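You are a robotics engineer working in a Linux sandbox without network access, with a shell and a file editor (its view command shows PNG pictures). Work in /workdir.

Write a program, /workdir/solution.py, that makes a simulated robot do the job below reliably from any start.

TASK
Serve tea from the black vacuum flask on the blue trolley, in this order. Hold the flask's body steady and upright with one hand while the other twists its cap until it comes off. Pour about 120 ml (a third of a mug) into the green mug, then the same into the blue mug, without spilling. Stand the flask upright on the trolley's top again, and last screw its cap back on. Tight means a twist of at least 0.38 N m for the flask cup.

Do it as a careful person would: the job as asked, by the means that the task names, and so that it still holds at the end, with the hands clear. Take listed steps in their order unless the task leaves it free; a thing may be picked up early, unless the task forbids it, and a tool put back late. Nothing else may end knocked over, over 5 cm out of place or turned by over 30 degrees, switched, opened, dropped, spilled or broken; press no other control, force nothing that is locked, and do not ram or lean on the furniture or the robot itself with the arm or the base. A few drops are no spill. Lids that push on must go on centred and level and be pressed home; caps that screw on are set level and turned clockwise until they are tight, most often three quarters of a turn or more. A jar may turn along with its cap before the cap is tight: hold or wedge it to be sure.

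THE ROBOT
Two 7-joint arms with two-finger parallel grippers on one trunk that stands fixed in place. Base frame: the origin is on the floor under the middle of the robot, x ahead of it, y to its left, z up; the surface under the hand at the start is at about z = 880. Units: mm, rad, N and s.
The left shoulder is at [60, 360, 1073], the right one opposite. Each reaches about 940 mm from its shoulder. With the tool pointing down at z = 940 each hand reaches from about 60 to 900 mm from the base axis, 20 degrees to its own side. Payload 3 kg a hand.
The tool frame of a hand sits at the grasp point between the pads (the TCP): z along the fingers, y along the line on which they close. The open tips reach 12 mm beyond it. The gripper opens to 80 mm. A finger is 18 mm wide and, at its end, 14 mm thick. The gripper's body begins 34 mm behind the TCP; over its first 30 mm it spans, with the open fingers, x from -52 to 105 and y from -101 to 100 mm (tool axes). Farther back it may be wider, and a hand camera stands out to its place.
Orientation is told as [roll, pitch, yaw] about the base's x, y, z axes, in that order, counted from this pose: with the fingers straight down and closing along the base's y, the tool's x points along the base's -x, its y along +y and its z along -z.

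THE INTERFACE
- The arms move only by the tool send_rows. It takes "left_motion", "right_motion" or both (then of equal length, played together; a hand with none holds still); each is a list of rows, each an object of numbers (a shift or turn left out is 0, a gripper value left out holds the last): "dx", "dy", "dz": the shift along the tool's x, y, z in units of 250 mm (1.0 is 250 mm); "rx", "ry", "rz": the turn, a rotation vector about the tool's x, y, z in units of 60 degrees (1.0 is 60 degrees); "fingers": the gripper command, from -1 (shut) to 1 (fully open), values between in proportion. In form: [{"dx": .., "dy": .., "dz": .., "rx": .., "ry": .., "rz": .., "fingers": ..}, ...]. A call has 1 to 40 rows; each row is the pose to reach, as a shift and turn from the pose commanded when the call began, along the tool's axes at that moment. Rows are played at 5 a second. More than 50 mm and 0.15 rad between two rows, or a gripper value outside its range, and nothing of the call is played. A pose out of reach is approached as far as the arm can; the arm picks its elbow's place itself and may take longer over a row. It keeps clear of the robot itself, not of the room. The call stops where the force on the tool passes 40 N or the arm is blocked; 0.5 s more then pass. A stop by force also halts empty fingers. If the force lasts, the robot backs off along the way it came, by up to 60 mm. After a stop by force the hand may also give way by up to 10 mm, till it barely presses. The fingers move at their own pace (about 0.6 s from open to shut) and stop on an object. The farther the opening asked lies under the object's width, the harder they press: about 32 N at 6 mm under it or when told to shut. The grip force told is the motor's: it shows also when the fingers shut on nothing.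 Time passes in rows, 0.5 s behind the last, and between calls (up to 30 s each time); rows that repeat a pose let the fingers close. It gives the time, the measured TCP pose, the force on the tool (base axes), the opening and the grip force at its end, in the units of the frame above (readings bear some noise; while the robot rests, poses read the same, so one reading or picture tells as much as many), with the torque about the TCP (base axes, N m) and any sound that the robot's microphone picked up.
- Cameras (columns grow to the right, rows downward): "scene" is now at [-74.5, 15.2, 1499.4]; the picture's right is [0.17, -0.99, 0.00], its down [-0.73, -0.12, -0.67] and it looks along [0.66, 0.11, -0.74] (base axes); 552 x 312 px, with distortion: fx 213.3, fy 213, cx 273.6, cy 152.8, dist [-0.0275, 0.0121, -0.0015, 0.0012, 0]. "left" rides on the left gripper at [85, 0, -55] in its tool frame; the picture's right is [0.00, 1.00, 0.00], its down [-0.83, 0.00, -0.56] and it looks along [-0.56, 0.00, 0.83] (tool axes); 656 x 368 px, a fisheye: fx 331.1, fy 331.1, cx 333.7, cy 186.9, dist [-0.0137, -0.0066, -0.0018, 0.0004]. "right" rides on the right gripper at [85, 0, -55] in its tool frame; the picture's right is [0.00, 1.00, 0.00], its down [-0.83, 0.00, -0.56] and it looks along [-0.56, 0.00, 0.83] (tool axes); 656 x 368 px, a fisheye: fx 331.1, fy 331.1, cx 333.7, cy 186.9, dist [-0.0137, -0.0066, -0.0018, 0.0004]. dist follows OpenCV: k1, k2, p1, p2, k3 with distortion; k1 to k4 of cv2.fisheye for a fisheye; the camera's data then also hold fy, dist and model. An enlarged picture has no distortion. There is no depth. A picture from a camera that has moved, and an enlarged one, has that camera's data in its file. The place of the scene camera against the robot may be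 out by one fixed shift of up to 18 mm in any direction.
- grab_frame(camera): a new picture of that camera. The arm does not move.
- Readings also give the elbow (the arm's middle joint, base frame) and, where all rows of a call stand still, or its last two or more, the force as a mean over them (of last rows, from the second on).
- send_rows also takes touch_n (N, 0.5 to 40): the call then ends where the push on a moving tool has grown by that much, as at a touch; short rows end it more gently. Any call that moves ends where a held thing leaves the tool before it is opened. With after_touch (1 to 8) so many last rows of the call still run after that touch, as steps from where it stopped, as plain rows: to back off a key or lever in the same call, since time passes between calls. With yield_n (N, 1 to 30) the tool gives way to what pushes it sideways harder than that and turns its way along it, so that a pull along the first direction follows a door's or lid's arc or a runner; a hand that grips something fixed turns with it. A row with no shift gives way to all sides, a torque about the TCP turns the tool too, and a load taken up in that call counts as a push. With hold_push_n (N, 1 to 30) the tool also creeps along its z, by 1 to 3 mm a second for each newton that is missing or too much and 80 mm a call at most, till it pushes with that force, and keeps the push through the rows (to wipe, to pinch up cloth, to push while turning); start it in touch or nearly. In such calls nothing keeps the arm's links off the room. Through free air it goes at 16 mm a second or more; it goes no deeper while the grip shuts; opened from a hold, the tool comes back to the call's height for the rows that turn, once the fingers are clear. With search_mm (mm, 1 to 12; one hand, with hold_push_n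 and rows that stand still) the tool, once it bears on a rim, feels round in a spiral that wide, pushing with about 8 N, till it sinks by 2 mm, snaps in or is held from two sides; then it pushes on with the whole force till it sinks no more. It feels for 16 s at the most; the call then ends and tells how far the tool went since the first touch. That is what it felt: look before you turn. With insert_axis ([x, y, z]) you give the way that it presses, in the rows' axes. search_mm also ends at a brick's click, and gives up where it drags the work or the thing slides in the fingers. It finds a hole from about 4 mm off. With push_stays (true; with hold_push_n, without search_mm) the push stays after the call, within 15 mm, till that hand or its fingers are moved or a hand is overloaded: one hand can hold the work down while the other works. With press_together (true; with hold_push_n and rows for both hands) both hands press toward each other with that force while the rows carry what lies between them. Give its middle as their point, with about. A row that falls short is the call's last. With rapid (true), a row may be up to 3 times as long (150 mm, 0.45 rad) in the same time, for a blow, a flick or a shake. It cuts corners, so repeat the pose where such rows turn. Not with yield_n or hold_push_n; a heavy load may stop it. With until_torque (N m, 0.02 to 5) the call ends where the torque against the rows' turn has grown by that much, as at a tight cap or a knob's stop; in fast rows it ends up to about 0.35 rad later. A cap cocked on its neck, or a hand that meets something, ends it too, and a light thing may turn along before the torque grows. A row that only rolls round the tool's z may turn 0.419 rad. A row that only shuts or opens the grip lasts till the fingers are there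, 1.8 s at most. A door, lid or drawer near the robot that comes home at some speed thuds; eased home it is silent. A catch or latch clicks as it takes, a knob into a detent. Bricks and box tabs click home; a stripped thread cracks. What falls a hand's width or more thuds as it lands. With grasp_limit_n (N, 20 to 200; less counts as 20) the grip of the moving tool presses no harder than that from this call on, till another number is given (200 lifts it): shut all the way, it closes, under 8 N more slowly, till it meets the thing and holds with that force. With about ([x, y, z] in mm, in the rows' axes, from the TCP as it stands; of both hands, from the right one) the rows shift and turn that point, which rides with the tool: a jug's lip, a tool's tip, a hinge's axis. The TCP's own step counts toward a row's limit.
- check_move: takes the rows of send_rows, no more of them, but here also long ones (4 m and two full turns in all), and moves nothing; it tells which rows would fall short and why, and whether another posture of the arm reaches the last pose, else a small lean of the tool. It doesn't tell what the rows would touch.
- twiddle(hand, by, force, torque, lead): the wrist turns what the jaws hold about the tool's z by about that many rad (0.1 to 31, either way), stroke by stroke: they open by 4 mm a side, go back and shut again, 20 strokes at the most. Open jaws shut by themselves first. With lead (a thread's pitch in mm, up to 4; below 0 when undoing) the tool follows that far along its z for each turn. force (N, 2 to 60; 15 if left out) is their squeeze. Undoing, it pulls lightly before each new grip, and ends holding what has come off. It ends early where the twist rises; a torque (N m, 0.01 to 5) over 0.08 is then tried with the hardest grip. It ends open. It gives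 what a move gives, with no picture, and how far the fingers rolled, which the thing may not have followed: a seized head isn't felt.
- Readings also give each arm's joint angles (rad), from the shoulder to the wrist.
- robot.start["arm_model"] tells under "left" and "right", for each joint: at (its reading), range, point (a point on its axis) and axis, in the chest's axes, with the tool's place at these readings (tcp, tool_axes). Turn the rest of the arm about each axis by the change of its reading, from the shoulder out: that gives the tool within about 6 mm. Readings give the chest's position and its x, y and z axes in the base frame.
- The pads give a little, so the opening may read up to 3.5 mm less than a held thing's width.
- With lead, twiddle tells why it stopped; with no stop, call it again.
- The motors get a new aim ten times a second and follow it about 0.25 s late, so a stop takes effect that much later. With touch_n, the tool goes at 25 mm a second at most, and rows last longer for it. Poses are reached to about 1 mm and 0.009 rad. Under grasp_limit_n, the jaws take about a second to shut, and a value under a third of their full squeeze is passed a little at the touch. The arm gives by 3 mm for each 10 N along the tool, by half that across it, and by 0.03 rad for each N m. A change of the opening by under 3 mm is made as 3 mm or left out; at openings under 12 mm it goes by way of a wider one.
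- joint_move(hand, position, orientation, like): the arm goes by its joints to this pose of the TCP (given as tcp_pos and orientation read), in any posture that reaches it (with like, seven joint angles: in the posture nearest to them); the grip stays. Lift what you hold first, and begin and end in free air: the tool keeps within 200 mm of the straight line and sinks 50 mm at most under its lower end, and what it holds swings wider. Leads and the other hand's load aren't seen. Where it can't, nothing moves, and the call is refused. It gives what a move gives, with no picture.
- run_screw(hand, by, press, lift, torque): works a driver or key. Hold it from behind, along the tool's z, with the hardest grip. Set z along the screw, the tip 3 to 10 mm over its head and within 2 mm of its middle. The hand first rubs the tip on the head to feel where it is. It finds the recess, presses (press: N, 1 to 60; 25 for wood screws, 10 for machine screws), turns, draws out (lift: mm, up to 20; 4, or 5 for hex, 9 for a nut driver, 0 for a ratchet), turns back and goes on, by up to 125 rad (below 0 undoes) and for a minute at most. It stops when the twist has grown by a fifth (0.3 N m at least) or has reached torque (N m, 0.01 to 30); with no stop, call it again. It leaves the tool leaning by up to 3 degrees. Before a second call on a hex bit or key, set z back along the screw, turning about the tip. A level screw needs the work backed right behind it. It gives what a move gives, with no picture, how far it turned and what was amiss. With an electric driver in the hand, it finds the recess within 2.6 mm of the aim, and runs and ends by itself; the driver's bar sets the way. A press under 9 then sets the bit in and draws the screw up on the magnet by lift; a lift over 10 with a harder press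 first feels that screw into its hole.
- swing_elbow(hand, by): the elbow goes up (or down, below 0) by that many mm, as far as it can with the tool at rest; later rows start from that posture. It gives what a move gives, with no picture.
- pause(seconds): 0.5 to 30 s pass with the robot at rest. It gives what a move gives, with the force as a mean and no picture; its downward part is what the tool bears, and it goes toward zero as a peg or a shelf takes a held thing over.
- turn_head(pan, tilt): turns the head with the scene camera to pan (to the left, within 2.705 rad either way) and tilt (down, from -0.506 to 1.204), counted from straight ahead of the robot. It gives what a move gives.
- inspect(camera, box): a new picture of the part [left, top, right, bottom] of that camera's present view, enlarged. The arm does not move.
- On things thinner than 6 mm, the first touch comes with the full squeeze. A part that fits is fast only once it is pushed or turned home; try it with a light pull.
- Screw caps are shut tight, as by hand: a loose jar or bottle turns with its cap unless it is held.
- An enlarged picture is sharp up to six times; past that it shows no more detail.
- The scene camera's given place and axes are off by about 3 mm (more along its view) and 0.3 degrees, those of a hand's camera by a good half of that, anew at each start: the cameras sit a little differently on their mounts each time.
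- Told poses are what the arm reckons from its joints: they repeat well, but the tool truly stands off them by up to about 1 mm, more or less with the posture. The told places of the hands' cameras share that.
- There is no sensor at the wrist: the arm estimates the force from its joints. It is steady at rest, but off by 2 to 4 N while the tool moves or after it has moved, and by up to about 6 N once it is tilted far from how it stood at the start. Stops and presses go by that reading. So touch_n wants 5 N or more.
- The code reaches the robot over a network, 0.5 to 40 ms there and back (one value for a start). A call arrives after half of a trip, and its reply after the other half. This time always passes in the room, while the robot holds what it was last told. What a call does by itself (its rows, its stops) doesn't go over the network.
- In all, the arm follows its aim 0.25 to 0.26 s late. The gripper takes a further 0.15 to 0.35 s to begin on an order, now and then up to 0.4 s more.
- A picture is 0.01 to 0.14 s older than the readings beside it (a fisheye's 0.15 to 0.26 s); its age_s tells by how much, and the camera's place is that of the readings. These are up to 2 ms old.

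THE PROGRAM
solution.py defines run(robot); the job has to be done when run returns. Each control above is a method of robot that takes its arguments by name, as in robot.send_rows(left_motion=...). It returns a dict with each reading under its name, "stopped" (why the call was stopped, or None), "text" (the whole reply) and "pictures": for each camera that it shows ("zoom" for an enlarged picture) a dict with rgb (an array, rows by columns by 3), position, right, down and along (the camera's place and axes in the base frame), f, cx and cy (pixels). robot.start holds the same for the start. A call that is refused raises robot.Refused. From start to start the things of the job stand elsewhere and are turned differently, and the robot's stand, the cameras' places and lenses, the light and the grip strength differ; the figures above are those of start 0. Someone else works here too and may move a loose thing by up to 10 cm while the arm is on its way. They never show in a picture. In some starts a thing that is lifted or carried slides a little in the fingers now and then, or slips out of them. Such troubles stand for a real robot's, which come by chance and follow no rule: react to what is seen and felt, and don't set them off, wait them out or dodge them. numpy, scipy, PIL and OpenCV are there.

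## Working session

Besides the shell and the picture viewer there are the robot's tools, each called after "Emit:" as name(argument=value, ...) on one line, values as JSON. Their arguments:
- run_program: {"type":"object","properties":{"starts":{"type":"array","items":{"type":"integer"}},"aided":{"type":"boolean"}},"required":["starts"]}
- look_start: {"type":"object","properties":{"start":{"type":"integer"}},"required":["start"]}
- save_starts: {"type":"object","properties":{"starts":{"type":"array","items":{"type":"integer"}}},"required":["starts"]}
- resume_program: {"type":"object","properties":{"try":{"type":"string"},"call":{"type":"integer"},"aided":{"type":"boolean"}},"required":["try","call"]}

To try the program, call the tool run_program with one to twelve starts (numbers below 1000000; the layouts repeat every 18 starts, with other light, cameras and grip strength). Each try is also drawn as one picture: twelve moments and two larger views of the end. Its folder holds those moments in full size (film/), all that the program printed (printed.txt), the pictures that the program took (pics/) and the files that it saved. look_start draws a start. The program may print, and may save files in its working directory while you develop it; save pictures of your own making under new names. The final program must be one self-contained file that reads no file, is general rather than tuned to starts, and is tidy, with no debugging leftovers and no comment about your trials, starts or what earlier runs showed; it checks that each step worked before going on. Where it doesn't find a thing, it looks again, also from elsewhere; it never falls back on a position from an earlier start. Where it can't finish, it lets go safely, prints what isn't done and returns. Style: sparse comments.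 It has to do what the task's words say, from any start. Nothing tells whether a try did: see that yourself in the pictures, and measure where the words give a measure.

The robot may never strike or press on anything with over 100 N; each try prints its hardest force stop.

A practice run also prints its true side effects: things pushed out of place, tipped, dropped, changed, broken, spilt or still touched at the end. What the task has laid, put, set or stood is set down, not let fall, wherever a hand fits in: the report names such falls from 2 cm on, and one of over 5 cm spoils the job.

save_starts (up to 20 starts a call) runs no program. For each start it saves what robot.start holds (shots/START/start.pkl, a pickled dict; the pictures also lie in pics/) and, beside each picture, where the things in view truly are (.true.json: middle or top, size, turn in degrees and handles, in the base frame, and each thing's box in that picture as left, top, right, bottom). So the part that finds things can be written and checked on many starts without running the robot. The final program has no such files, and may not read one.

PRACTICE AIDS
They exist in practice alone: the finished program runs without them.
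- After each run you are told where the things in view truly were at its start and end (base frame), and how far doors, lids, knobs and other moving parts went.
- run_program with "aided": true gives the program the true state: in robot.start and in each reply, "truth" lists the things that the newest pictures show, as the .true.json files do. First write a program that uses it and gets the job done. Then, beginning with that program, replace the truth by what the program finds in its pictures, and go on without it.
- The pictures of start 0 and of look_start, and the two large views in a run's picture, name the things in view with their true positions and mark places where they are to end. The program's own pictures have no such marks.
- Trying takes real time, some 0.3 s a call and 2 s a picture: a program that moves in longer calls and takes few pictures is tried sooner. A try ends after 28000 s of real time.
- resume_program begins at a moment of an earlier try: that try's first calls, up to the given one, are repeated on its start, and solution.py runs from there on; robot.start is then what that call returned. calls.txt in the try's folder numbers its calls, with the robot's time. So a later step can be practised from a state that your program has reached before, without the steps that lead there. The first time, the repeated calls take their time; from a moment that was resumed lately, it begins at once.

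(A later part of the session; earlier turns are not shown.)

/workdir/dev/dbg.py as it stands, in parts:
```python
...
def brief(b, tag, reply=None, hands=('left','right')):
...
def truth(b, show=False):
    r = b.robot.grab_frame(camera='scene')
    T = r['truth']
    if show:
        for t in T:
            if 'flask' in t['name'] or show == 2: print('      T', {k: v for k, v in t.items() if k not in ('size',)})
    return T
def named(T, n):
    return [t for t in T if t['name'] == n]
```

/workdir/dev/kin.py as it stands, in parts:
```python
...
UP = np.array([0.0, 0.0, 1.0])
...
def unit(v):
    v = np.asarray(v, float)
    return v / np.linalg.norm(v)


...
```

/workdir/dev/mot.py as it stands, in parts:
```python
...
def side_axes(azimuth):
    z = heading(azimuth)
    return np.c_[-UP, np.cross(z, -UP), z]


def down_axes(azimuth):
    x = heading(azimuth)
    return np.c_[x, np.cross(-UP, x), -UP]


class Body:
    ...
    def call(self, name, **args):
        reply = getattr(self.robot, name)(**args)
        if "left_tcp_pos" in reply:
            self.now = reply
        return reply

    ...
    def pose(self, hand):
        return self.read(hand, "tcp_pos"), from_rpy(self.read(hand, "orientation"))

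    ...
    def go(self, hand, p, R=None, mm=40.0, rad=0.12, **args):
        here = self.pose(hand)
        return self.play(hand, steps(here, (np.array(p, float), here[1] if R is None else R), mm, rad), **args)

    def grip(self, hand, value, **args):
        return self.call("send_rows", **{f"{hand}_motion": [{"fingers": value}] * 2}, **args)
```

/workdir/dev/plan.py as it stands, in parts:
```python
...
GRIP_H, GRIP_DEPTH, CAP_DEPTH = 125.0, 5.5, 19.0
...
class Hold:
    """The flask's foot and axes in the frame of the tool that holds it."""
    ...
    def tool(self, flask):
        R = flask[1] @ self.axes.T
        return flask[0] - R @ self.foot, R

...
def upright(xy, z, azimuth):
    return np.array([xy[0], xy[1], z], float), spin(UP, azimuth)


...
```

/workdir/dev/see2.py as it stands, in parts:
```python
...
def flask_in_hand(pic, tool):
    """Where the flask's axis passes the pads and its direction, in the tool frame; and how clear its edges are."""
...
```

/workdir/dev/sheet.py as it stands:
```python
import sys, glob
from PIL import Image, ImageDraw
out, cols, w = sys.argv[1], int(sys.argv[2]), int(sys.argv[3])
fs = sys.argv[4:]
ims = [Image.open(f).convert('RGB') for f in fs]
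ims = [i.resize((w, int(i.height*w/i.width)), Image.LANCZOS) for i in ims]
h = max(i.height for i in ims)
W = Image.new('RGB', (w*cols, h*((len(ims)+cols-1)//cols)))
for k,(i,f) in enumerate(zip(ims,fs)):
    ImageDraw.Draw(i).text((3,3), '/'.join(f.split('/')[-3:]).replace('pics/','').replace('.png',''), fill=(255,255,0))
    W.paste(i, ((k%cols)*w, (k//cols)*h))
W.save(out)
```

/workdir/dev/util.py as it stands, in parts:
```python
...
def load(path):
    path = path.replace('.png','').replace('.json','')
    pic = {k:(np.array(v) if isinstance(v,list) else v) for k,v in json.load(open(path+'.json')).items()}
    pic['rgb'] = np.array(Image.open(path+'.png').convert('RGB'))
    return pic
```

```bash
cd /workdir; cat dev/see.py dev/see2.py dev/dbg.py dev/e6.py dev/util.py
```

```text
RIM_R, RIM_DROP, BORE_R, FLOOR_DEPTH = 41.0, 1.5, 38.5, 72.8
ML_PER_MM = np.pi * BORE_R ** 2 / 1000


def project(pic, points):
    d = np.asarray(points, float) - pic["position"]
    x, y, z = d @ pic["right"], d @ pic["down"], d @ pic["along"]
    if pic.get("model") == "fisheye":
        r = np.hypot(x, y) + 1e-9
        th = np.arctan2(r, z)
        s = th * np.polyval([*pic["dist"][::-1], 1], th * th) / r
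        u, v = x * s, y * s
    else:
        u, v = x / np.maximum(z, 1e-3), y / np.maximum(z, 1e-3)
        if pic.get("model") == "radial":
            k1, k2, p1, p2, k3 = pic["dist"]
            r2 = u * u + v * v
            g = np.polyval([k3, k2, k1, 1], r2)
            u, v = u * g + 2 * p1 * u * v + p2 * (r2 + 2 * u * u), v * g + p1 * (r2 + 2 * v * v) + 2 * p2 * u * v
    return np.stack([pic["cx"] + pic["f"] * u, pic["cy"] + pic.get("fy", pic["f"]) * v], -1)


def rays(pic, pixels):
    px = np.asarray(pixels, float).reshape(-1, 1, 2)
    K = np.array([[pic["f"], 0, pic["cx"]], [0, pic.get("fy", pic["f"]), pic["cy"]], [0, 0, 1]])
    if pic.get("model") == "fisheye":
        n = cv2.fisheye.undistortPoints(px, K, np.asarray(pic["dist"], float))
    else:
        n = cv2.undistortPoints(px, K, np.asarray(pic.get("dist", np.zeros(5)), float))
    d = pic["along"] + n[:, 0, :1] * pic["right"] + n[:, 0, 1:] * pic["down"]
    return d / np.linalg.norm(d, axis=1, keepdims=True)


def on_level(pic, directions, z):
    return pic["position"] + directions * ((z - pic["position"][2]) / directions[:, 2:])


def inside(pic, px, border=2):
    h, w = pic["rgb"].shape[:2]
    return (px[..., 0] > border) & (px[..., 0] < w - 1 - border) & (px[..., 1] > border) & (px[..., 1] < h - 1 - border)


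def sample(image, px):
    flat = np.asarray(px, np.float32).reshape(-1, 2)
    planes = image.reshape(*image.shape[:2], -1)
    values = [map_coordinates(planes[..., k], flat.T[::-1], order=1, mode="nearest") for k in range(planes.shape[2])]
    return np.stack(values, -1).reshape(*np.shape(px)[:-1], *image.shape[2:])


def log_colours(pic, blur=1.0):
    return np.log(cv2.GaussianBlur(pic["rgb"].astype(np.float32), (0, 0), blur) + 8)


def circle(centre, radius, angles):
    radius, angles = np.broadcast_arrays(radius, angles)
    return np.asarray(centre, float) + np.stack([radius * np.cos(angles), radius * np.sin(angles), 0 * angles], -1)


def fit_rim(pic, guess, spans=(7.0, 2.5), free_height=True):
    """Middle of a mug's rim, from the edge between its white inside and its dark lip; and the share of it seen."""
    grey = cv2.GaussianBlur(pic["rgb"].astype(np.float32).mean(2), (0, 0), 1.0)
    angles = np.linspace(0, 2 * np.pi, 90, endpoint=False)
    centre = np.array(guess, float)
    for span in spans:
        px = project(pic, circle(centre, RIM_R + np.arange(-span, span, 0.1), angles[:, None]))
        fall = -np.gradient(sample(grey, px), axis=1) * inside(pic, px)
        k = fall.argmax(1)
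        strong = fall.max(1) > 0.25 * np.percentile(fall.max(1), 75)
        if strong.sum() < 20:
            return centre, 0.0
        d = rays(pic, px[np.arange(len(k)), k][strong])

        def misfit(c):
            return np.linalg.norm(on_level(pic, d, c[2] if free_height else guess[2])[:, :2] - c[:2], axis=1) - RIM_R
        fit = least_squares(misfit, centre, loss="cauchy", f_scale=span / 8)
        centre = fit.x
    return centre, float((np.abs(fit.fun) < 0.8).sum() / len(angles))


def tea_in(pic, rim):
    """Millilitres in a mug, from the height at which the tea meets its far wall."""
    look = rim - pic["position"]
    angles = np.arctan2(look[1], look[0]) + np.linspace(-0.75, 0.75, 41)
    depths = np.arange(8, 88, 0.25)
    wall = circle(rim, BORE_R, angles)[None] - depths[:, None, None] * UP
    profile = np.median(sample(log_colours(pic), project(pic, wall)), axis=1)
    brown = profile[:, 0] - profile[:, 2]
    brown -= np.median(brown[:80])
    if np.median(brown[-30:]) < 0.3:
        return 0.0
    fall = -gaussian_filter1d(profile[:, 2], 2, order=1)
    first = int(np.argmax(brown > 0.5 * np.median(brown[-30:])))
    lo = max(0, first - 32)
    edge = depths[lo + int(np.argmax(fall[lo:first + 8]))]
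    return max(1.0, float(FLOOR_DEPTH - edge) * ML_PER_MM)


def edge_field(pic, blur=0.9):
    """Colour gradients (rows, columns, x|y, colour) with smooth shading taken out."""
    image = np.sqrt(pic["rgb"].astype(np.float32) + 10)
    image = cv2.GaussianBlur(image, (0, 0), blur) - 0.8 * cv2.GaussianBlur(image, (0, 0), 4 * blur)
    gy, gx = np.gradient(image, axis=(0, 1))
    return np.stack([gx, gy], 2)


def edge_strength(pic, field, px, soft):
    """How clearly, from 0 to 1, an edge runs along each point of the pixel curves (..., points, 2)."""
    along = np.gradient(px, axis=-2)
    along /= np.linalg.norm(along, axis=-1, keepdims=True) + 1e-9
    g = sample(field, px)
    across = np.linalg.norm(g[..., 0, :] * along[..., 1:] - g[..., 1, :] * along[..., :1], axis=-1)
    lengthwise = np.linalg.norm(g[..., 0, :] * along[..., :1] + g[..., 1, :] * along[..., 1:], axis=-1)
    clear = np.maximum(0, across - lengthwise)
    return clear / (clear + soft) * inside(pic, px)


def flanks(eye, point, axis, radius, lengths):
    """Points on the two outline edges of cylinders, seen from the eye: (..., side, length, 3)."""
    w = point - eye
    w = w - (w * axis).sum(-1, keepdims=True) * axis
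    d = np.linalg.norm(w, axis=-1, keepdims=True)
    s = np.minimum(radius / d, 0.99)
    back, out = -radius * s * w / d, radius * np.sqrt(1 - s * s) * np.cross(axis, w / d)
    ends = np.stack([point + back + out, point + back - out], -2)
    return ends[..., None, :] + lengths[:, None] * np.broadcast_to(axis, point.shape)[..., None, None, :]


def flask_in_hand(pic, tool):
    """Where the flask's axis passes the pads and its direction, in the tool frame; and how clear its edges are."""
    field = edge_field(pic)
    lengths = np.linspace(-78, -18, 40)

    def score(x):
        point = np.c_[0 * x[:, 0], x[:, 0], x[:, 1]]
        axis = np.c_[-np.ones(len(x)), x[:, 2], x[:, 3]]
        axis /= np.linalg.norm(axis, axis=1, keepdims=True)
        edges = flanks(pic["position"], placed(point, tool), axis @ tool[1].T, FLASK_R, lengths)
        return edge_strength(pic, field, project(pic, edges), 0.15).mean(-1), point, axis

    # Each edge fixes a plane through the camera, so the two are searched for apart.
    grid = lattice(np.arange(-4, 24, 0.25), (0,), np.arange(-0.32, 0.2, 0.006))
    grid = np.c_[0 * grid[:, 0], grid]
    sides, points, axes = score(grid)
    normals = []
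    eye = (pic["position"] - tool[0]) @ tool[1]
    for side in (0, 1):
        k = sides[:, side].argmax()
        edge = flanks(eye, points[k], axes[k], FLASK_R, lengths[[0, -1]])[side] - eye
        n = unit(np.cross(*edge))
        normals.append(n * np.sign(n @ (points[k] - eye)))
    axis = unit(np.cross(*normals))
    point = np.linalg.solve([*normals, [1, 0, 0]], [FLASK_R + n @ eye for n in normals] + [0])
    return point, axis * -np.sign(axis[0]), float(sides.max(0).min())

np.set_printoptions(precision=2, suppress=True, linewidth=200)
def brief(b, tag, reply=None, hands=('left','right')):
    n = b.now
    print(f"[{tag}] t={n['t']}", (reply or {}).get('stopped') or '')
    if reply is not None:
        extra = [l for l in reply['text'].split('\n') if not l.startswith(('left_','right_','chest','head','t:'))]
        if extra: print('    text:', ' | '.join(extra))
    for h in hands:
        p, R = b.pose(h)
        print('   ', h, p, 'x', R[:,0], 'z', R[:,2], 'F', n.get(h+'_mean force', n[h+'_wrist_force']), 'T', n[h+'_wrist_torque'], 'open', n[h+'_opening'], n[h+'_gripper_force'], 'q', np.array(n[h+'_joint angles']))
def truth(b, show=False):
    r = b.robot.grab_frame(camera='scene')
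    T = r['truth']
    if show:
        for t in T:
            if 'flask' in t['name'] or show == 2: print('      T', {k: v for k, v in t.items() if k not in ('size',)})
    return T
def named(T, n):
    return [t for t in T if t['name'] == n]


def true_things(b):
    T = truth(b)
    return T

def run(robot):
    b = Body(robot)
    arms = {h: Arm(robot.start, h) for h in ('left', 'right')}
    q = lambda h: b.read(h, 'joint angles')
    def zoom(cam, P, half):
        pic = b.call('grab_frame', camera=cam)['pictures'][cam]
        c = project(pic, P); r = half*pic['f']/np.linalg.norm(P-pic['position'])
        H, W = pic['rgb'].shape[:2]
        box = [int(max(0,c[0]-r)), int(max(0,c[1]-r)), int(min(W,c[0]+r)), int(min(H,c[1]+r))]
        return box, b.call('inspect', camera=cam, box=box)
    def inhand(tag, r=None):
        T = (r or b.now).get('truth') or []
        out = []
        for n, h in (('vacuum flask', 'right'), ('flask cup', 'left')):
            for t in named(T, n):
                p, R = b.pose(h); out.append(f"{n} in {h}: {R.T @ (np.array(t['centre']) - p)} tilt {t['tilt']} at {t['centre']}")
        print(f"<{tag}> t={b.now['t']}", ' ; '.join(out), 'open', b.now['left_opening'], b.now['right_opening'])
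    def mugs(T):
        ms = named(T, 'enamel mug')
        if len(ms) == 2:
            for n, m in zip(('green', 'blue'), ms):
                new = np.array(m['centre'][:2]) - 14.5*heading(np.radians(m['yaw']))[:2]
                if n in tb.mugs and np.linalg.norm(new - tb.mugs[n]) > 3: print('MOVED', n, tb.mugs[n], new, b.now['t'])
                tb.mugs[n] = new
    tb = Table(883.)
    T = robot.start['truth']; mugs(T)
    c = np.array(named(T, 'hoist trolley top')[0]['top'][:2]); tb.low = c-[270,210]; tb.high = c+[270,210]
    f = np.array(named(T, 'vacuum flask')[0]['centre'][:2])
    b.call('turn_head', pan=0.0, tilt=0.72)
    zoom('scene', np.r_[c, 960], 340)
    survey = view_pose(np.r_[c, 920], np.radians(-90), np.radians(62), 540, np.radians(27))
    b.go('left', *survey)
    mugs(b.call('grab_frame', camera='left')['truth'])
    p, R = b.pose('right')
    b.go('right', [p[0], min(p[1], -330), 1330])
    for attempt in range(3):
        _, psi, gap, q0 = plan_grasp(arms['right'], tb, f, 170)
        R = side_axes(psi); z = R[:, 2]; g = np.r_[f, tb.top + GRIP_H]
        high = g - 170*z + 200*UP
        r = b.call('joint_move', hand='right', position=list(high), orientation=[0, -np.pi/2, psi], like=list(arms['right'].ik(high, R, q0)))
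        brief(b, 'high', r, ['right'])
        moved = False
        for d in (170, 110, 60):
            r = b.go('right', g - d*z, R, mm=25)
            b.call('pause', seconds=0.5)
            T = b.call('grab_frame', camera='right')['truth']
            T = T if named(T, 'vacuum flask') else truth(b)
            new = np.array(named(T, 'vacuum flask')[0]['centre'][:2])
            if np.linalg.norm(new - f) > 3:
                print('MOVED flask', f, new, d, b.now['t']); f = new; moved = True
                b.go('right', g - 170*z, R); b.go('right', high, R)
                break
        if not moved: break
    b.go('right', g - GRIP_DEPTH*z, R, mm=8)
    b.call('grab_frame', camera='right')
    brief(b, 'grip', b.grip('right', -1), ['right'])
    b.call('grab_frame', camera='right')
    inhand('gripped')
    axis = b.pose('right')[0] + GRIP_DEPTH*z
    cap = np.r_[axis[:2], tb.top + CAPPED_H - CAP_DEPTH]
    L0 = down_axes(np.radians(20))
    b.go('left', cap + 110*UP, L0)
    b.call('grab_frame', camera='left')
    b.go('left', cap + 45*UP, L0)
    b.go('left', cap, L0, mm=8)
    for k in range(4):
        b.grip('left', -1)
        r = b.call('send_rows', left_motion=[{'rz': -0.05*i} for i in range(1, 5)] + [{'rz': -0.2-0.3*i, 'dz': -0.2*i/250} for i in range(1, 13)])
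        brief(b, 'stroke', r, ['left'])
        p, Rl = b.pose('left')
        b.go('left', p + 4*UP, mm=2)
        if b.pose('left')[0][2] - p[2] > 2: break
        b.call('send_rows', left_motion=[{'dz': 4/250}])
        b.grip('left', 1)
        b.call('send_rows', left_motion=[{'rz': 3.8*i/10} for i in range(1, 11)])
    off = p, Rl
    b.go('left', p + 70*UP, Rl, mm=10)
    b.call('grab_frame', camera='left')
    inhand('off', truth(b) and b.now)
    park = view_pose(np.r_[c, 920], np.radians(-90), np.radians(66), 520, np.radians(12))
    b.go('left', np.r_[p[:2], park[0][2]]); b.go('left', *park)
    hold = Hold()
    home = b.pose('right')
    last = FIRST_TILT
    for name in ('green', 'blue'):
        mugs(b.call('grab_frame', camera='left')['truth']); mugs(truth(b)); inhand('before ' + name)
        cost, P, way, path, margin, lift = plan_pour(arms['right'], q('right'), tb, hold, hold.flask(b.pose('right')), tb.mugs[name])
        print('plan', name, cost, np.degrees([P.bearing, P.hand_side]), margin, lift, path[-14], path[-1])
        r = b.play('right', [hold.tool(x) for x in way])
        brief(b, 'carried', r, ['right']); mugs(truth(b)); inhand('carried')
        obs = np.vstack([np.vstack([arm_balls(arms['right'], j), hold.balls(arms['right'].fk(j)[:2])]) for j in path[-14::2]])
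        _, vp, bearing, gap, dist = plan_view(arms['left'], q('left'), b.pose('left'), np.r_[tb.mugs[name], 935], P, obs)
        r = b.play('right', [hold.tool(P.at(t)) for t in np.arange(4, FIRST_TILT + 0.1, 2.875)])
        r = b.go('left', *vp); brief(b, 'view', r)
        b.call('pause', seconds=0.5)
        box, r = zoom('left', np.r_[tb.mugs[name], 950], 70)
        mugs(truth(b)); inhand('tilted')
        rim, share = fit_rim(r['pictures']['zoom'], np.r_[tb.mugs[name], 961.5]); print('rim', rim, share, tb.mugs[name])
        tilt = FIRST_TILT
        if last - 8 > tilt:
            b.play('right', [hold.tool(P.at(t)) for t in np.linspace(tilt, last - 8, 16)]); tilt = last - 8
        log = [(b.now['t'], 0.0)]
        while tilt < LAST_TILT:
            r = b.call('inspect', camera='left', box=box)
            v = tea_in(r['pictures']['zoom'], rim); t = b.now['t']
            rate = (v - log[-1][1]) / max(0.3, t - log[-1][0]); log.append((t, v))
            print(f'   t {t} tilt {tilt:.1f} v {v:.1f} rate {rate:.1f} true tilt', [x['tilt'] for x in named(r['truth'], 'vacuum flask')], 'hand tilt %.2f' % np.degrees(np.arccos(-b.pose('right')[1][2, 0])))
            if v + 0.7*rate > 120: break
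            want = np.clip((120 - v)/4, 6, 16)
            step = 2.0 if v == 0 else np.clip((want - rate)/10 + want*0.7/19, 0, 1.2)
            tilt += step
            b.play('right', [hold.tool(P.at(tilt))])
        last = tilt
        brief(b, 'back', b.play('right', [hold.tool(P.at(t)) for t in np.arange(tilt - 4, tilt - 13, -4)]), ['right'])
        b.call('pause', seconds=1)
        r = b.call('inspect', camera='left', box=box); print('FINAL', name, tea_in(r['pictures']['zoom'], rim))
        truth(b); inhand('poured')
        b.play('right', [hold.tool(P.at(t)) for t in np.linspace(tilt - 12, FIRST_TILT, 10)])
        b.go('left', *park)
        b.play('right', [hold.tool(P.at(t)) for t in np.linspace(FIRST_TILT, 0, 16)])
    mugs(truth(b)); inhand('upright')
    target = hold.flask(home)
    way, lift = carry(tb, hold, hold.flask(b.pose('right')), (target[0] + 12*UP, target[1]))
    brief(b, 'home', b.play('right', [hold.tool(x) for x in way]), ['right'])
    truth(b); inhand('home'); b.call('grab_frame', camera='right')
    brief(b, 'down', b.go('right', home[0] - 6*UP, home[1], mm=3, touch_n=7), ['right'])
    truth(b); inhand('down')
    brief(b, 'open', b.grip('right', 1), ['right'])
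    truth(b); inhand('open'); b.call('grab_frame', camera='right')
    b.go('right', *home, mm=3)
    brief(b, 'regrip', b.grip('right', -1), ['right'])
    truth(b, True); inhand('regrip'); b.call('grab_frame', camera='right')
    b.go('left', np.r_[off[0][:2], park[0][2]], L0)
    b.go('left', off[0] + 150*UP - 40*L0[:, 0], L0)
    b.call('grab_frame', camera='left')
    b.go('left', off[0] + 70*UP, L0, mm=20)
    b.call('grab_frame', camera='left'); truth(b, True); inhand('over')
import json, glob, numpy as np, cv2
from PIL import Image
def load(path):
    path = path.replace('.png','').replace('.json','')
    pic = {k:(np.array(v) if isinstance(v,list) else v) for k,v in json.load(open(path+'.json')).items()}
    pic['rgb'] = np.array(Image.open(path+'.png').convert('RGB'))
    return pic
```

```bash
cd /workdir; ls runs; ls runs/008_start0; ls runs/008_start0/pics | grep png | tr '\n' ' '; tail -25 runs/008_start0/calls.txt; tail -30 runs/008_start0/printed.txt
```

```text
002_start0
003_start0
004_start0
005_start0
006_start0
007_start0
008_start0
calls.txt
film
film.png
pics
printed.txt
solution.py
000_left.png 000_right.png 000_scene.png 002_scene.png 003_zoom.png 005_left.png 011_right.png 015_right.png 018_right.png 020_right.png 023_right.png 025_left.png 042_left.png 043_scene.png 047_left.png 048_scene.png 050_scene.png 055_left.png 056_zoom.png 057_scene.png 058_zoom.png 060_zoom.png 062_zoom.png 064_zoom.png 066_zoom.png 068_zoom.png 070_zoom.png 073_zoom.png 075_zoom.png 077_zoom.png 079_zoom.png 081_zoom.png 083_zoom.png 085_zoom.png 088_zoom.png 090_zoom.png 092_zoom.png 094_zoom.png 096_zoom.png 098_zoom.png 100_zoom.png 103_zoom.png 105_zoom.png 107_zoom.png 109_zoom.png 111_zoom.png 113_zoom.png 115_zoom.png 119_zoom.png 120_scene.png 125_left.png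 126_scene.png 128_scene.png 133_left.png 134_zoom.png 135_scene.png 137_zoom.png 139_zoom.png 141_zoom.png 144_zoom.png 146_zoom.png 148_zoom.png 150_zoom.png 152_zoom.png 154_zoom.png 156_zoom.png 158_zoom.png 161_zoom.png 163_zoom.png 166_zoom.png 167_scene.png 172_scene.png 174_scene.png 175_right.png 177_scene.png 179_scene.png 180_right.png 183_scene.png 184_right.png 187_left.png 189_left.png 190_scene.png 148 126.1 s pause
149 126.1 s inspect
150 126.2 s grab_frame
151 128.7 s send_rows
152 131.1 s send_rows
153 134.8 s send_rows
154 134.8 s grab_frame
155 136.8 s send_rows
156 136.8 s grab_frame
157 136.8 s grab_frame
158 138.4 s send_rows
159 138.4 s grab_frame
160 139.7 s send_rows
161 139.8 s grab_frame
162 139.8 s grab_frame
163 140.8 s send_rows
164 142.6 s send_rows
165 142.6 s grab_frame
166 142.7 s grab_frame
167 145.6 s send_rows
168 146.8 s send_rows
169 146.9 s grab_frame
170 148.4 s send_rows
171 148.4 s grab_frame
172 148.5 s grab_frame
   t 121.6 tilt 95.9 v 82.9 rate 2.9 true tilt [90] hand tilt 96.02
   t 122.4 tilt 96.9 v 88.7 rate 7.3 true tilt [91] hand tilt 96.47
   t 123.2 tilt 97.2 v 106.2 rate 21.8 true tilt [92] hand tilt 97.28
[back] t=124.6 
    text: right joints allow a turn about the tool's z of: [2.618, -3.142]
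    right [ 614.    17.  1005.1] x [-0.86 -0.5  -0.08] z [-0.3   0.64 -0.71] F [0.0, 2.9, -3.5] T [0.05, -0.27, 0.36] open 72.5 32.0 q [ 0.36  0.47  0.06  1.68  0.84  1.18 -0.55]
FINAL blue 121.30509976590942
<poured> t=126.1 vacuum flask in right: [ 5.37 -0.24  5.51] tilt 80 at [608.0, 18.0, 1001.0] ; flask cup in left: [-0.41 -0.4  11.64] tilt 17 at [735.0, 171.0, 1201.0] open 70.6 72.5
<upright> t=134.8 vacuum flask in right: [ 5.56 -0.74  5.73] tilt 7 at [540.0, -22.0, 1015.0] ; flask cup in left: [-0.39 -0.51 11.34] tilt 12 at [654.0, 100.0, 1337.0] open 70.6 72.5
[home] t=136.8 
    text: right joints allow a turn about the tool's z of: [4.538, -0.873]
    right [ 474.9  -71.6 1019.1] x [ 0.    0.01 -1.  ] z [-0.01  1.    0.01] F [0.8, 3.6, -2.0] T [0.01, -0.07, 0.41] open 72.5 31.7 q [ 0.07  0.09  0.15  2.51  1.75  1.46 -2.62]
<home> t=136.8 vacuum flask in right: [ 6.13 -1.11  5.56] tilt 8 at [476.0, -66.0, 1013.0] ; flask cup in left: [-0.39 -0.41 11.34] tilt 12 at [654.0, 100.0, 1337.0] open 70.6 72.5
[down] t=138.4 stopped in row 5 (right hand): the force on the tool changed by as much as was asked; the commanded pose now lies on the row's line, as far along as the tool got
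    text: right joints allow a turn about the tool's z of: [4.538, -0.873] | stopped in row 5 (right hand): the force on the tool changed by as much as was asked; the commanded pose now lies on the row's line, as far along as the tool got
    right [ 475.3  -71.3 1010.9] x [ 0.  0. -1.] z [-0.  1.  0.] F [-1.4, 3.2, -0.3] T [-0.19, -0.31, 0.11] open 72.5 31.6 q [ 0.07  0.12  0.15  2.5   1.75  1.46 -2.63]
<down> t=138.4 vacuum flask in right: [ 5.92 -0.71  5.28] tilt 7 at [476.0, -66.0, 1005.0] ; flask cup in left: [-0.3  -0.41 11.32] tilt 12 at [654.0, 100.0, 1337.0] open 70.6 72.5
[open] t=139.7 
    text: right joints allow a turn about the tool's z of: [4.538, -0.873]
    right [ 475.3  -71.3 1011. ] x [ 0.  0. -1.] z [-0.  1.  0.] F [-1.77, 3.13, 2.81] T [-0.25, -0.31, 0.1] open 80.1 0.0 q [ 0.07  0.12  0.15  2.5   1.75  1.46 -2.63]
<open> t=139.7 vacuum flask in right: [ 9.08 -1.76 21.26] tilt 0 at [477.0, -50.0, 1002.0] ; flask cup in left: [-0.27 -0.41 11.42] tilt 12 at [654.0, 100.0, 1337.0] open 70.6 80.1
[regrip] t=142.6 
    text: right joints allow a turn about the tool's z of: [4.712, -0.873]
    right [ 475.9  -71.6 1007.6] x [ 0. -0. -1.] z [ 0.  1. -0.] F [-0.16, 3.11, 3.3] T [-0.05, -0.17, 0.07] open 68.3 31.6 q [ 0.07  0.12  0.15  2.5   1.75  1.45 -2.63]
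      T {'name': 'vacuum flask', 'centre': [477.0, -50.0, 1002.0], 'yaw': -4.0, 'tilt': 0, 'foot_top_z': [883.0, 1121.0]}
      T {'name': 'flask cup', 'centre': [654.0, 100.0, 1337.0], 'yaw': -65.0, 'tilt': 12, 'foot_top_z': [1296.0, 1378.0]}
<regrip> t=142.6 vacuum flask in right: [ 5.58 -1.02 21.61] tilt 0 at [477.0, -50.0, 1002.0] ; flask cup in left: [-0.39 -0.41 11.34] tilt 12 at [654.0, 100.0, 1337.0] open 70.6 68.3
      T {'name': 'vacuum flask', 'centre': [476.0, -50.0, 1002.0], 'yaw': -4.0, 'tilt': 0, 'foot_top_z': [883.0, 1121.0]}
      T {'name': 'flask cup', 'centre': [475.0, -66.0, 1176.0], 'yaw': -135.0, 'tilt': 0, 'foot_top_z': [1144.0, 1207.0]}
<over> t=148.4 vacuum flask in right: [ 5.6 -0.3 21.6] tilt 0 at [476.0, -50.0, 1002.0] ; flask cup in left: [ 0.12  0.   10.9 ] tilt 0 at [475.0, -66.0, 1176.0] open 70.6 68.3
```

View /workdir/start0/pics/000_scene.png

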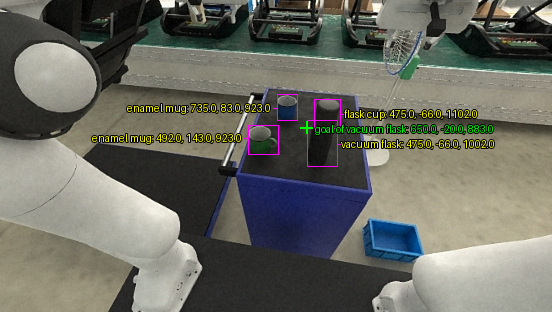

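```bash
cd /workdir; P=runs/008_start0/pics; python3 dev/sheet.py pics/s1.png 2 656 $P/187_left.png $P/189_left.png $P/184_right.png $P/025_left.png $P/042_left.png $P/005_left.png; python3 - <<'E'
import pickle
s=pickle.load(open('shots/0/start.pkl','rb'))
print(s.keys())
print(s['text'][:3000])
E
cat shots/0/*scene*.true.json | head -c 2500; ls shots/0 shots/0/pics
```

```text
dict_keys(['stopped', 'text', 't', 'left_tcp_pos', 'left_orientation', 'left_wrist_force', 'left_wrist_torque', 'left_opening', 'left_gripper_force', 'left_joint angles', 'left_elbow', 'right_tcp_pos', 'right_orientation', 'right_wrist_force', 'right_wrist_torque', 'right_opening', 'right_gripper_force', 'right_joint angles', 'right_elbow', 'chest position', 'chest axes', 'head pan, tilt', 'pictures', 'arm_model'])
t: 0.0
left_tcp_pos: [552.9, 276.2, 1322.7]
left_orientation: [0.0, 0.0, 0.0]
left_wrist_force: [0.0, 0.0, 0.0]
left_wrist_torque: [0.0, 0.0, 0.0]
left_opening: 80.1
left_gripper_force: 0.0
left_joint angles: [0.08, -0.124, 0.079, 1.56, 0.01, 1.705, 0.161]
left_elbow: [101.9, 349.9, 1397.0]
right_tcp_pos: [565.7, -248.7, 1282.0]
right_orientation: [-0.002, 0.0, 0.0]
right_wrist_force: [0.0, 0.0, 0.0]
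right_wrist_torque: [0.0, 0.0, 0.0]
right_opening: 80.1
right_gripper_force: 0.1
right_joint angles: [0.113, -0.106, 0.096, 1.649, 0.009, 1.599, 0.209]
right_elbow: [107.0, -347.1, 1395.9]
chest position: [-0.0, -0.1, 1073.0]
chest axes: [[1.0, 0.0, 0.0], [0.0, 1.0, 0.0], [0.0, 0.0, 1.0]]
head pan, tilt: [0.168, 0.838]
shots/0:
pics
start.pkl

shots/0/pics:
000_left.json
000_left.png
000_left.true.json
000_right.json
000_right.png
000_right.true.json
000_scene.json
000_scene.png
000_scene.true.jsoncat: 'shots/0/*scene*.true.json': No such file or directory
```

View /workdir/pics/s1.png

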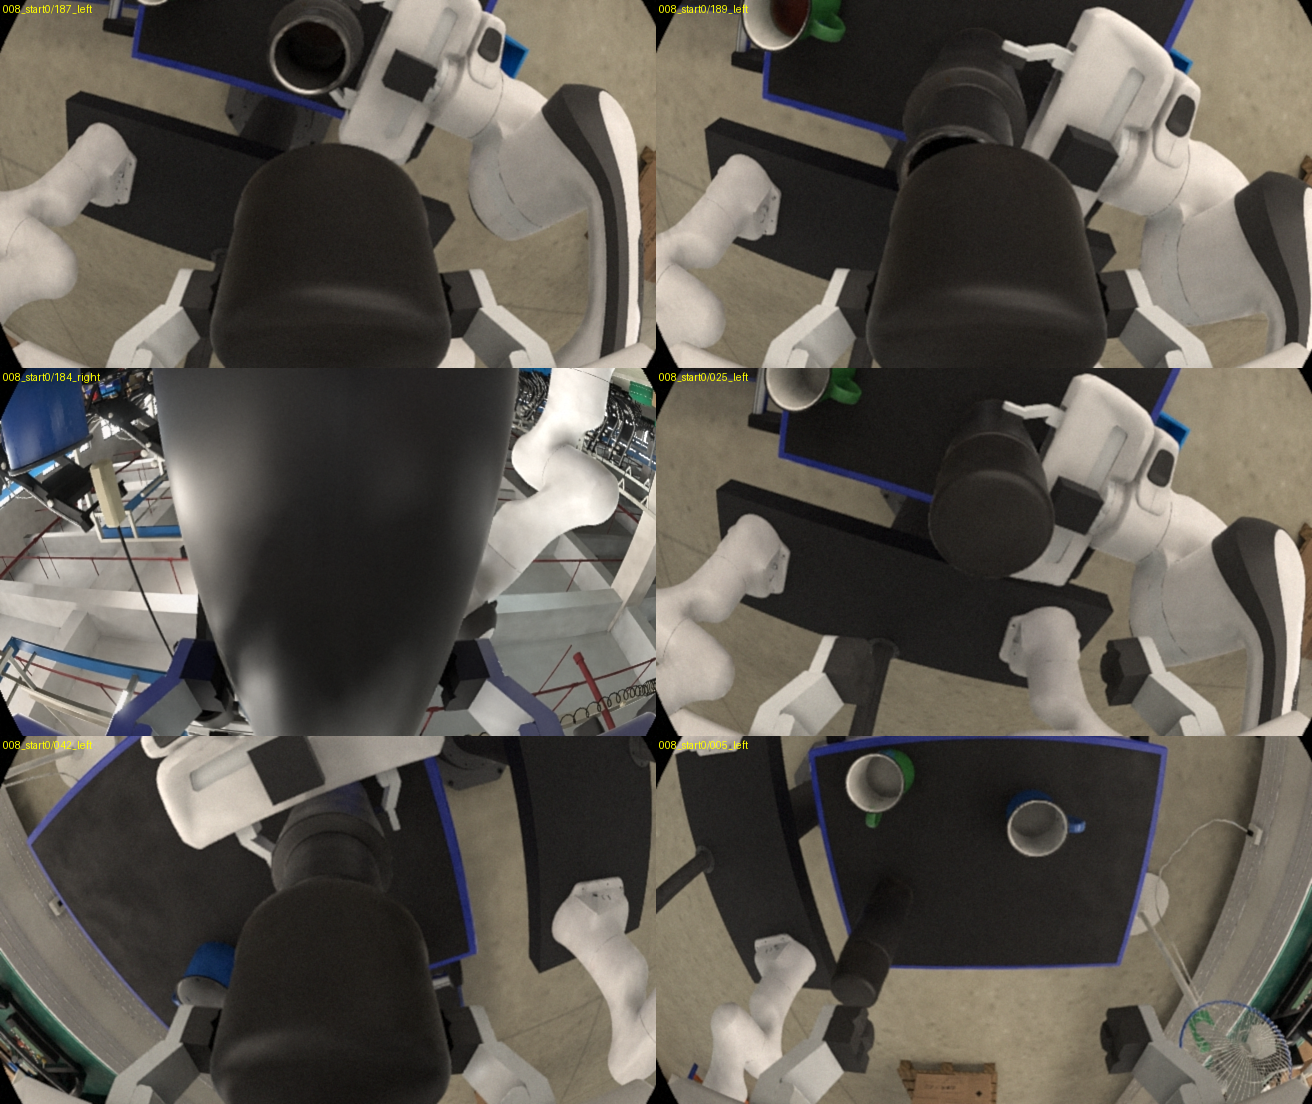

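```bash
cd /workdir; cat dev/e5.py; cat dev/t6.py; sed -n 1,60p runs/008_start0/printed.txt | cut -c1-260; cat shots/0/pics/000_scene.true.json | head -c 3000
```

```text
def tilted(lip, alpha, phi, th):
    h = heading(alpha); T = spin(np.cross(UP, h), th)
    R = T @ side_axes(alpha + phi)
    return lip - T @ h * 28 - R @ np.array([130.5, 0, 5.5]), R

def run(robot):
    b = Body(robot)
    mug = np.array([492., 20, 963])
    al = np.radians(85)
    def pose(deg):
        th = np.radians(deg)
        lip = mug - 15*heading(al); lip[2] = max(985, 900 + 238*np.cos(th) + 10*np.sin(th))
        lip -= heading(al) * max(0, 55-deg) * 2.5
        return tilted(lip, al, 0, th)
    b.go('right', *pose(78), mm=6)
    for d in range(80, 90, 2):
        brief(b, f'tilt {d}', b.play('right', [pose(d)]*5), ['right'])
    brief(b, 'back', b.play('right', [pose(d) for d in range(85, 40, -3)]), ['right'])
    b.call('inspect', camera='scene', box=[200, 100, 350, 230])
from util import *
for f in ('kin','mot','plan','see','see2'): exec(open(f+'.py').read())
np.set_printoptions(precision=3, suppress=True, linewidth=200)
CR=np.array([[0,1,0],[-0.8275,0,-0.5615],[-0.5615,0,0.8275]]).T
def tool_of(p):
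    R=np.c_[p['right'],p['down'],p['along']]@CR.T
    return p['position']-R@CAMERA,R
if __name__=='__main__':
  for n in ('020','023','175','180','184'):
    p=load(f'../runs/008_start0/pics/{n}_right'); t0=time.time(); pt,ax,s=flask_in_hand(p,tool_of(p)); print(n,pt,np.degrees(ax[1:]),s,time.time()-t0)
[high] t=9.8 
    right [ 474.9 -235.8 1207.9] x [ 0. -0. -1.] z [-0.  1. -0.] F [-1.2, 2.8, 2.1] T [-0.12, -0.21, 0.07] open 80.1 0.0 q [-0.07 -0.3  -0.15  2.45  1.41  1.72 -2.16]
[grip] t=21.2 
    text: right joints allow a turn about the tool's z of: [4.712, -0.873]
    right [ 474.8  -70.6 1008. ] x [-0. -0. -1.] z [-0.  1. -0.] F [-0.67, 2.67, 3.6] T [-0.11, -0.38, 0.15] open 72.5 32.0 q [ 0.16  0.12  0.06  2.51  1.76  1.46 -2.63]
<gripped> t=21.2 vacuum flask in right: [ 6.  -0.2  4.6] tilt 0 at [475.0, -66.0, 1002.0] ; flask cup in left: [-209.09 -174.73  244.97] tilt 0 at [476.0, -66.0, 1102.0] open 80.1 72.5
[stroke] t=32.3 
    text: left joints allow a turn about the tool's z of: [5.585, 0.0]
    left [ 475.3  -65.  1115.8] x [-0.38 -0.93  0.  ] z [-0.  0. -1.] F [1.0, -0.6, -1.4] T [0.19, -0.03, -0.21] open 71.1 31.9 q [ 0.52  0.12  0.29  1.81 -0.04  1.22  2.  ]
[stroke] t=43.6 
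    text: left joints allow a turn about the tool's z of: [5.585, 0.0]
    left [ 475.3  -65.5 1117.4] x [-0.37 -0.93  0.01] z [ 0.   -0.01 -1.  ] F [0.2, -0.3, -1.1] T [-0.08, -0.05, -0.13] open 70.6 32.6 q [ 0.52  0.11  0.29  1.81 -0.03  1.22  2.01]
<off> t=46.5 vacuum flask in right: [ 5.8  -0.99  5.4 ] tilt 0 at [476.0, -66.0, 1002.0] ; flask cup in left: [-0.46 -0.46 11.4 ] tilt 0 at [476.0, -65.0, 1176.0] open 70.6 72.5
<before green> t=53.4 vacuum flask in right: [ 5.8 -1.   5.4] tilt 0 at [476.0, -66.0, 1002.0] ; flask cup in left: [ 0.11 -0.18 11.22] tilt 12 at [645.0, 92.0, 1346.0] open 70.6 72.5
plan green 0.5989743420949883 [70. 45.] 0.679501585372265 12.208678113113592 [ 0.18  0.2   0.08  2.36  1.41  1.66 -2.56] [ 0.53  0.49  0.1   1.51  0.48  1.77 -0.55]
[carried] t=56.8 
    text: right joints allow a turn about the tool's z of: [4.538, -1.047]
    right [ 426.8  -44.3 1020.7] x [-0. -0. -1.] z [-0.42  0.91 -0.  ] F [-0.8, 1.0, -6.1] T [0.27, -0.43, 0.43] open 72.5 32.5 q [ 0.18  0.19  0.08  2.36  1.42  1.66 -2.56]
<carried> t=56.8 vacuum flask in right: [ 5.7  -0.17  4.66] tilt 0 at [425.0, -40.0, 1015.0] ; flask cup in left: [-0.21 -0.18 11.49] tilt 12 at [645.0, 92.0, 1346.0] open 70.6 72.5
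[view] t=64.2 
    text: left joints allow a turn about the tool's z of: [3.665, -3.84]
    left [ 463.3  244.6 1212.6] x [-0.33  0.9  -0.29] z [ 0.1  -0.28 -0.96] F [0.3, 1.2, 1.1] T [-0.19, -0.15, -0.19] open 70.6 32.1 q [-0.15 -0.56  0.25  2.28  0.42  1.31 -1.24]
    right [ 460.3   47.5 1006.9] x [-0.26 -0.72 -0.64] z [-0.51  0.67 -0.54] F [1.8, 3.0, -6.5] T [0.16, -0.1, 0.66] open 72.5 32.3 q [ 0.38  0.26  0.16  2.04  1.02  1.26 -1.54]
<tilted> t=65.2 vacuum flask in right: [ 5.59 -0.96  5.15] tilt 47 at [457.0, 47.0, 1000.0] ; flask cup in left: [-0.57  0.34 11.26] tilt 17 at [465.0, 241.0, 1202.0] open 70.6 72.5
rim [493.81 157.01 961.91] 1.0 [496.   156.94]
   t 65.2 tilt 50.0 v 0.0 rate 0.0 true tilt [47] hand tilt 49.89
   t 66.1 tilt 52.0 v 0.0 rate 0.0 true tilt [49] hand tilt 52.18
   t 66.9 tilt 54.0 v 0.0 rate 0.0 true tilt [51] hand tilt 53.90
   t 67.7 tilt 56.0 v 0.0 rate 0.0 true tilt [52] hand tilt 55.68
   t 68.6 tilt 58.0 v 0.0 rate 0.0 true tilt [55] hand tilt 58.20
   t 69.4 tilt 60.0 v 0.0 rate 0.0 true tilt [57] hand tilt 60.09
   t 70.2 tilt 62.0 v 0.0 rate 0.0 true tilt [59] hand tilt 61.98
   t 71.0 tilt 64.0 v 0.0 rate 0.0 true tilt [61] hand tilt 64.16
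   t 71.8 tilt 66.0 v 0.0 rate 0.0 true tilt [63] hand tilt 65.99
   t 72.6 tilt 68.0 v 0.0 rate 0.0 true tilt [64] hand tilt 67.83
   t 73.3 tilt 70.0 v 0.0 rate 0.0 true tilt [67] hand tilt 70.12
   t 74.1 tilt 72.0 v 0.0 rate 0.0 true tilt [68] hand tilt 71.78
   t 74.9 tilt 74.0 v 0.0 rate 0.0 true tilt [71] hand tilt 74.19
   t 75.7 tilt 76.0 v 0.0 rate 0.0 true tilt [72] hand tilt 75.79
   t 76.5 tilt 78.0 v 0.0 rate 0.0 true tilt [74] hand tilt 78.08
   t 77.3 tilt 80.0 v 0.0 rate 0.0 true tilt [76] hand tilt 79.80
   t 78.1 tilt 82.0 v 0.0 rate 0.0 true tilt [78] hand tilt 82.21
   t 78.9 tilt 84.0 v 0.0 rate 0.0 true tilt [80] hand tilt 83.98
   t 79.8 tilt 86.0 v 0.0 rate 0.0 true tilt [82] hand tilt 85.99
   t 80.6 tilt 88.0 v 10.7 rate 13.4 true tilt [85] hand tilt 88.22
   t 81.4 tilt 88.9 v 38.6 rate 34.9 true tilt [85] hand tilt 88.57
   t 82.2 tilt 88.9 v 59.6 rate 26.2 true tilt [85] hand tilt 88.80
   t 83.0 tilt 88.9 v 80.6 rate 26.2 true tilt [85] hand tilt 88.80
   t 83.8 tilt 88.9 v 86.4 rate 7.3 true tilt [85] hand tilt 88.80
   t 84.6 tilt 89.3 v 95.7 rate 11.6 true tilt [86] hand tilt 89.43
   t 85.4 tilt 89.3 v 105.0 rate 11.6 true tilt [86] hand tilt 89.31
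   t 86.2 tilt 89.3 v 109.7 rate 5.8 true tilt [86] hand tilt 89.60
   t 87.0 tilt 89.5 v 116.6 rate 8.7 true tilt [86] hand tilt 89.37
[back] t=88.2 
    text: right joints allow a turn about the tool's z of: [3.142, -2.618]
    right [456.2  35.8 996.2] x [-0.34 -0.92 -0.22] z [-0.6   0.39 -0.7 ] F [0.2, 0.4, -2.5] T [0.18, -0.5, 0.44] open 72.5 31.6 q [ 0.44  0.32  0.13  1.91  0.69  1.37 -1.03]
FINAL green 128.2900383320846
<poured> t=89.7 vacuum flask in right: [5.52 0.43 5.16] tilt 74 at [451.0, 33.0, 992.0] ; flask cup in left: [-0.42  0.51 11.21] tilt 17 at [466.0, 241.0, 1202.0] open 70.6 72.5
<before blue> t=98.5 vacuum flask in right: [ 5.38 -0.61  4.82] tilt 5 at [426.0, -40.0, 1015.0] ; flask cup in left: [ 0.    0.5  11.56] tilt 12 at [647.0, 96.0, 1346.0] open 70.6 72.5
plan blue 0.5379309515294204 [30. 45.] 0.6344217539358574 0.0 [ 0.19  0.16  0.17  2.4   2.1   1.22 -2.66] [ 0.35  0.64  0.05  1.32  0.72  1.55 -0.18]
{"time_s": 0.0, "things": [{"name": "vacuum flask", "centre": [475.0, -66.0, 1002.0], "size": [75.0, 75.0, 238.0], "yaw": -3.0, "tilt": 0, "foot_top_z": [883.0, 1121.0], "box": [307, 120, 337, 166]}, {"name": "enamel mug", "centre": [492.0, 143.0, 923.0], "size": [118.0, 86.0, 80.0], "yaw": -106.0, "tilt": 0, "foot_top_z": [883.0, 963.0], "handles": [[476.0, 88.0, 934.0]], "box": [248, 125, 278, 154]}, {"name": "enamel mug", "centre": [735.0, 83.0, 923.0], "size": [118.0, 86.0, 80.0], "yaw": 1.0, "tilt": 0, "foot_top_z": [883.0, 963.0], "handles": [[792.0, 84.0, 934.0]], "box": [277, 94, 297, 120]}, {"name": "hoist trolley top", "top": [650.0, -20.0, 883.0], "size": [420.0, 540.0], "yaw": 90.0}, {"name": "flask cup", "centre": [475.0, -66.0, 1102.0], "size": [73.0, 71.0, 63.0], "yaw": -3.0, "tilt": 0, "foot_top_z": [1070.0, 1133.0], "box": [314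, 99, 340, 128]}]}
```

```bash
cd /workdir/dev; cat > e7.py <<'E'

def run(robot):
    b = Body(robot)
    print('arm_model' in robot.start)
    def inhand(tag):
        T = truth(b)
        out = []
        for n, h in (('vacuum flask', 'right'), ('flask cup', 'left')):
            for t in named(T, n):
                p, R = b.pose(h); out.append(f"{n} in {h}: {R.T @ (np.array(t['centre']) - p)} tilt {t['tilt']} yaw {t['yaw']} at {t['centre']}")
        print(f"<{tag}> t={b.now['t']}", ' ; '.join(out), 'open', b.now['left_opening'], b.now['right_opening'])
    def measure():
        pic = b.call('grab_frame', camera='right')['pictures']['right']
        pt, ax, s = flask_in_hand(pic, b.pose('right'))
        print('   measured', pt, np.degrees(ax[1:]), s)
        return pt, ax
    hold = Hold()
    pt, ax = measure()
    x = unit(np.array([0, 0, 1.]) - ax[2]*ax)
    hold.axes = np.c_[x, np.cross(ax, x), ax]
    hold.foot = np.array([0, 0, pt[2] + 1.7]) - 125*ax
    home = upright([475, -66], 883, np.radians(90))
    p, R = hold.tool((home[0] + 12*UP, home[1]))
    brief(b, 'upright', b.go('right', p, R, mm=5, rad=0.04), ['right']); inhand('upright'); measure()
    brief(b, 'down', b.go('right', p - 20*UP, R, mm=3, touch_n=7), ['right']); inhand('down'); measure()
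    brief(b, 'open', b.grip('right', 1), ['right']); inhand('open'); measure()
    R = side_axes(np.radians(90))
    b.go('right', np.array([475, -66, 1008.]) - GRIP_DEPTH*R[:, 2], R, mm=3, rad=0.04); inhand('level'); measure()
    brief(b, 'regrip', b.grip('right', -1), ['right']); inhand('regrip'); measure()
    off = np.array([475.3, -65.5, 1117.4]), down_axes(np.arctan2(-0.93, -0.37))
    L0 = down_axes(np.radians(20))
    b.go('left', np.r_[off[0][:2], 1330], L0)
    b.go('left', off[0] + 150*UP - 65*L0[:, 0], L0)
    b.call('pause', seconds=0.5)
    b.call('grab_frame', camera='left')
    b.go('left', off[0] + 90*UP, L0, mm=20)
    b.call('send_rows', left_motion=[{'rz': -3.7*i/10} for i in range(1, 11)])
    brief(b, 'wound', None, ['left']); inhand('wound')
    R = b.pose('left')[1]
    R = down_axes(np.arctan2(R[1, 0], R[0, 0]))
    brief(b, 'over', b.go('left', off[0] + 60*UP, R, mm=10), ['left']); inhand('over')
    brief(b, 'in', b.go('left', off[0] - 10*UP, R, mm=5, touch_n=6)); inhand('in')
    for k in range(4):
        for j in range(6):
            r = b.call('send_rows', left_motion=[{'rz': 0.2*i} for i in range(1, 4)], hold_push_n=5, until_torque=0.5)
            brief(b, f'turn {k} {j}', r); inhand('turned')
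            if r['stopped']: return
        b.grip('left', 1)
        b.call('send_rows', left_motion=[{'rz': -3.6*i/10} for i in range(1, 11)])
        b.grip('left', -1)
E
cat kin.py mot.py plan.py see.py see2.py dbg.py e7.py > ../solution.py
```

```text
(no output)
```

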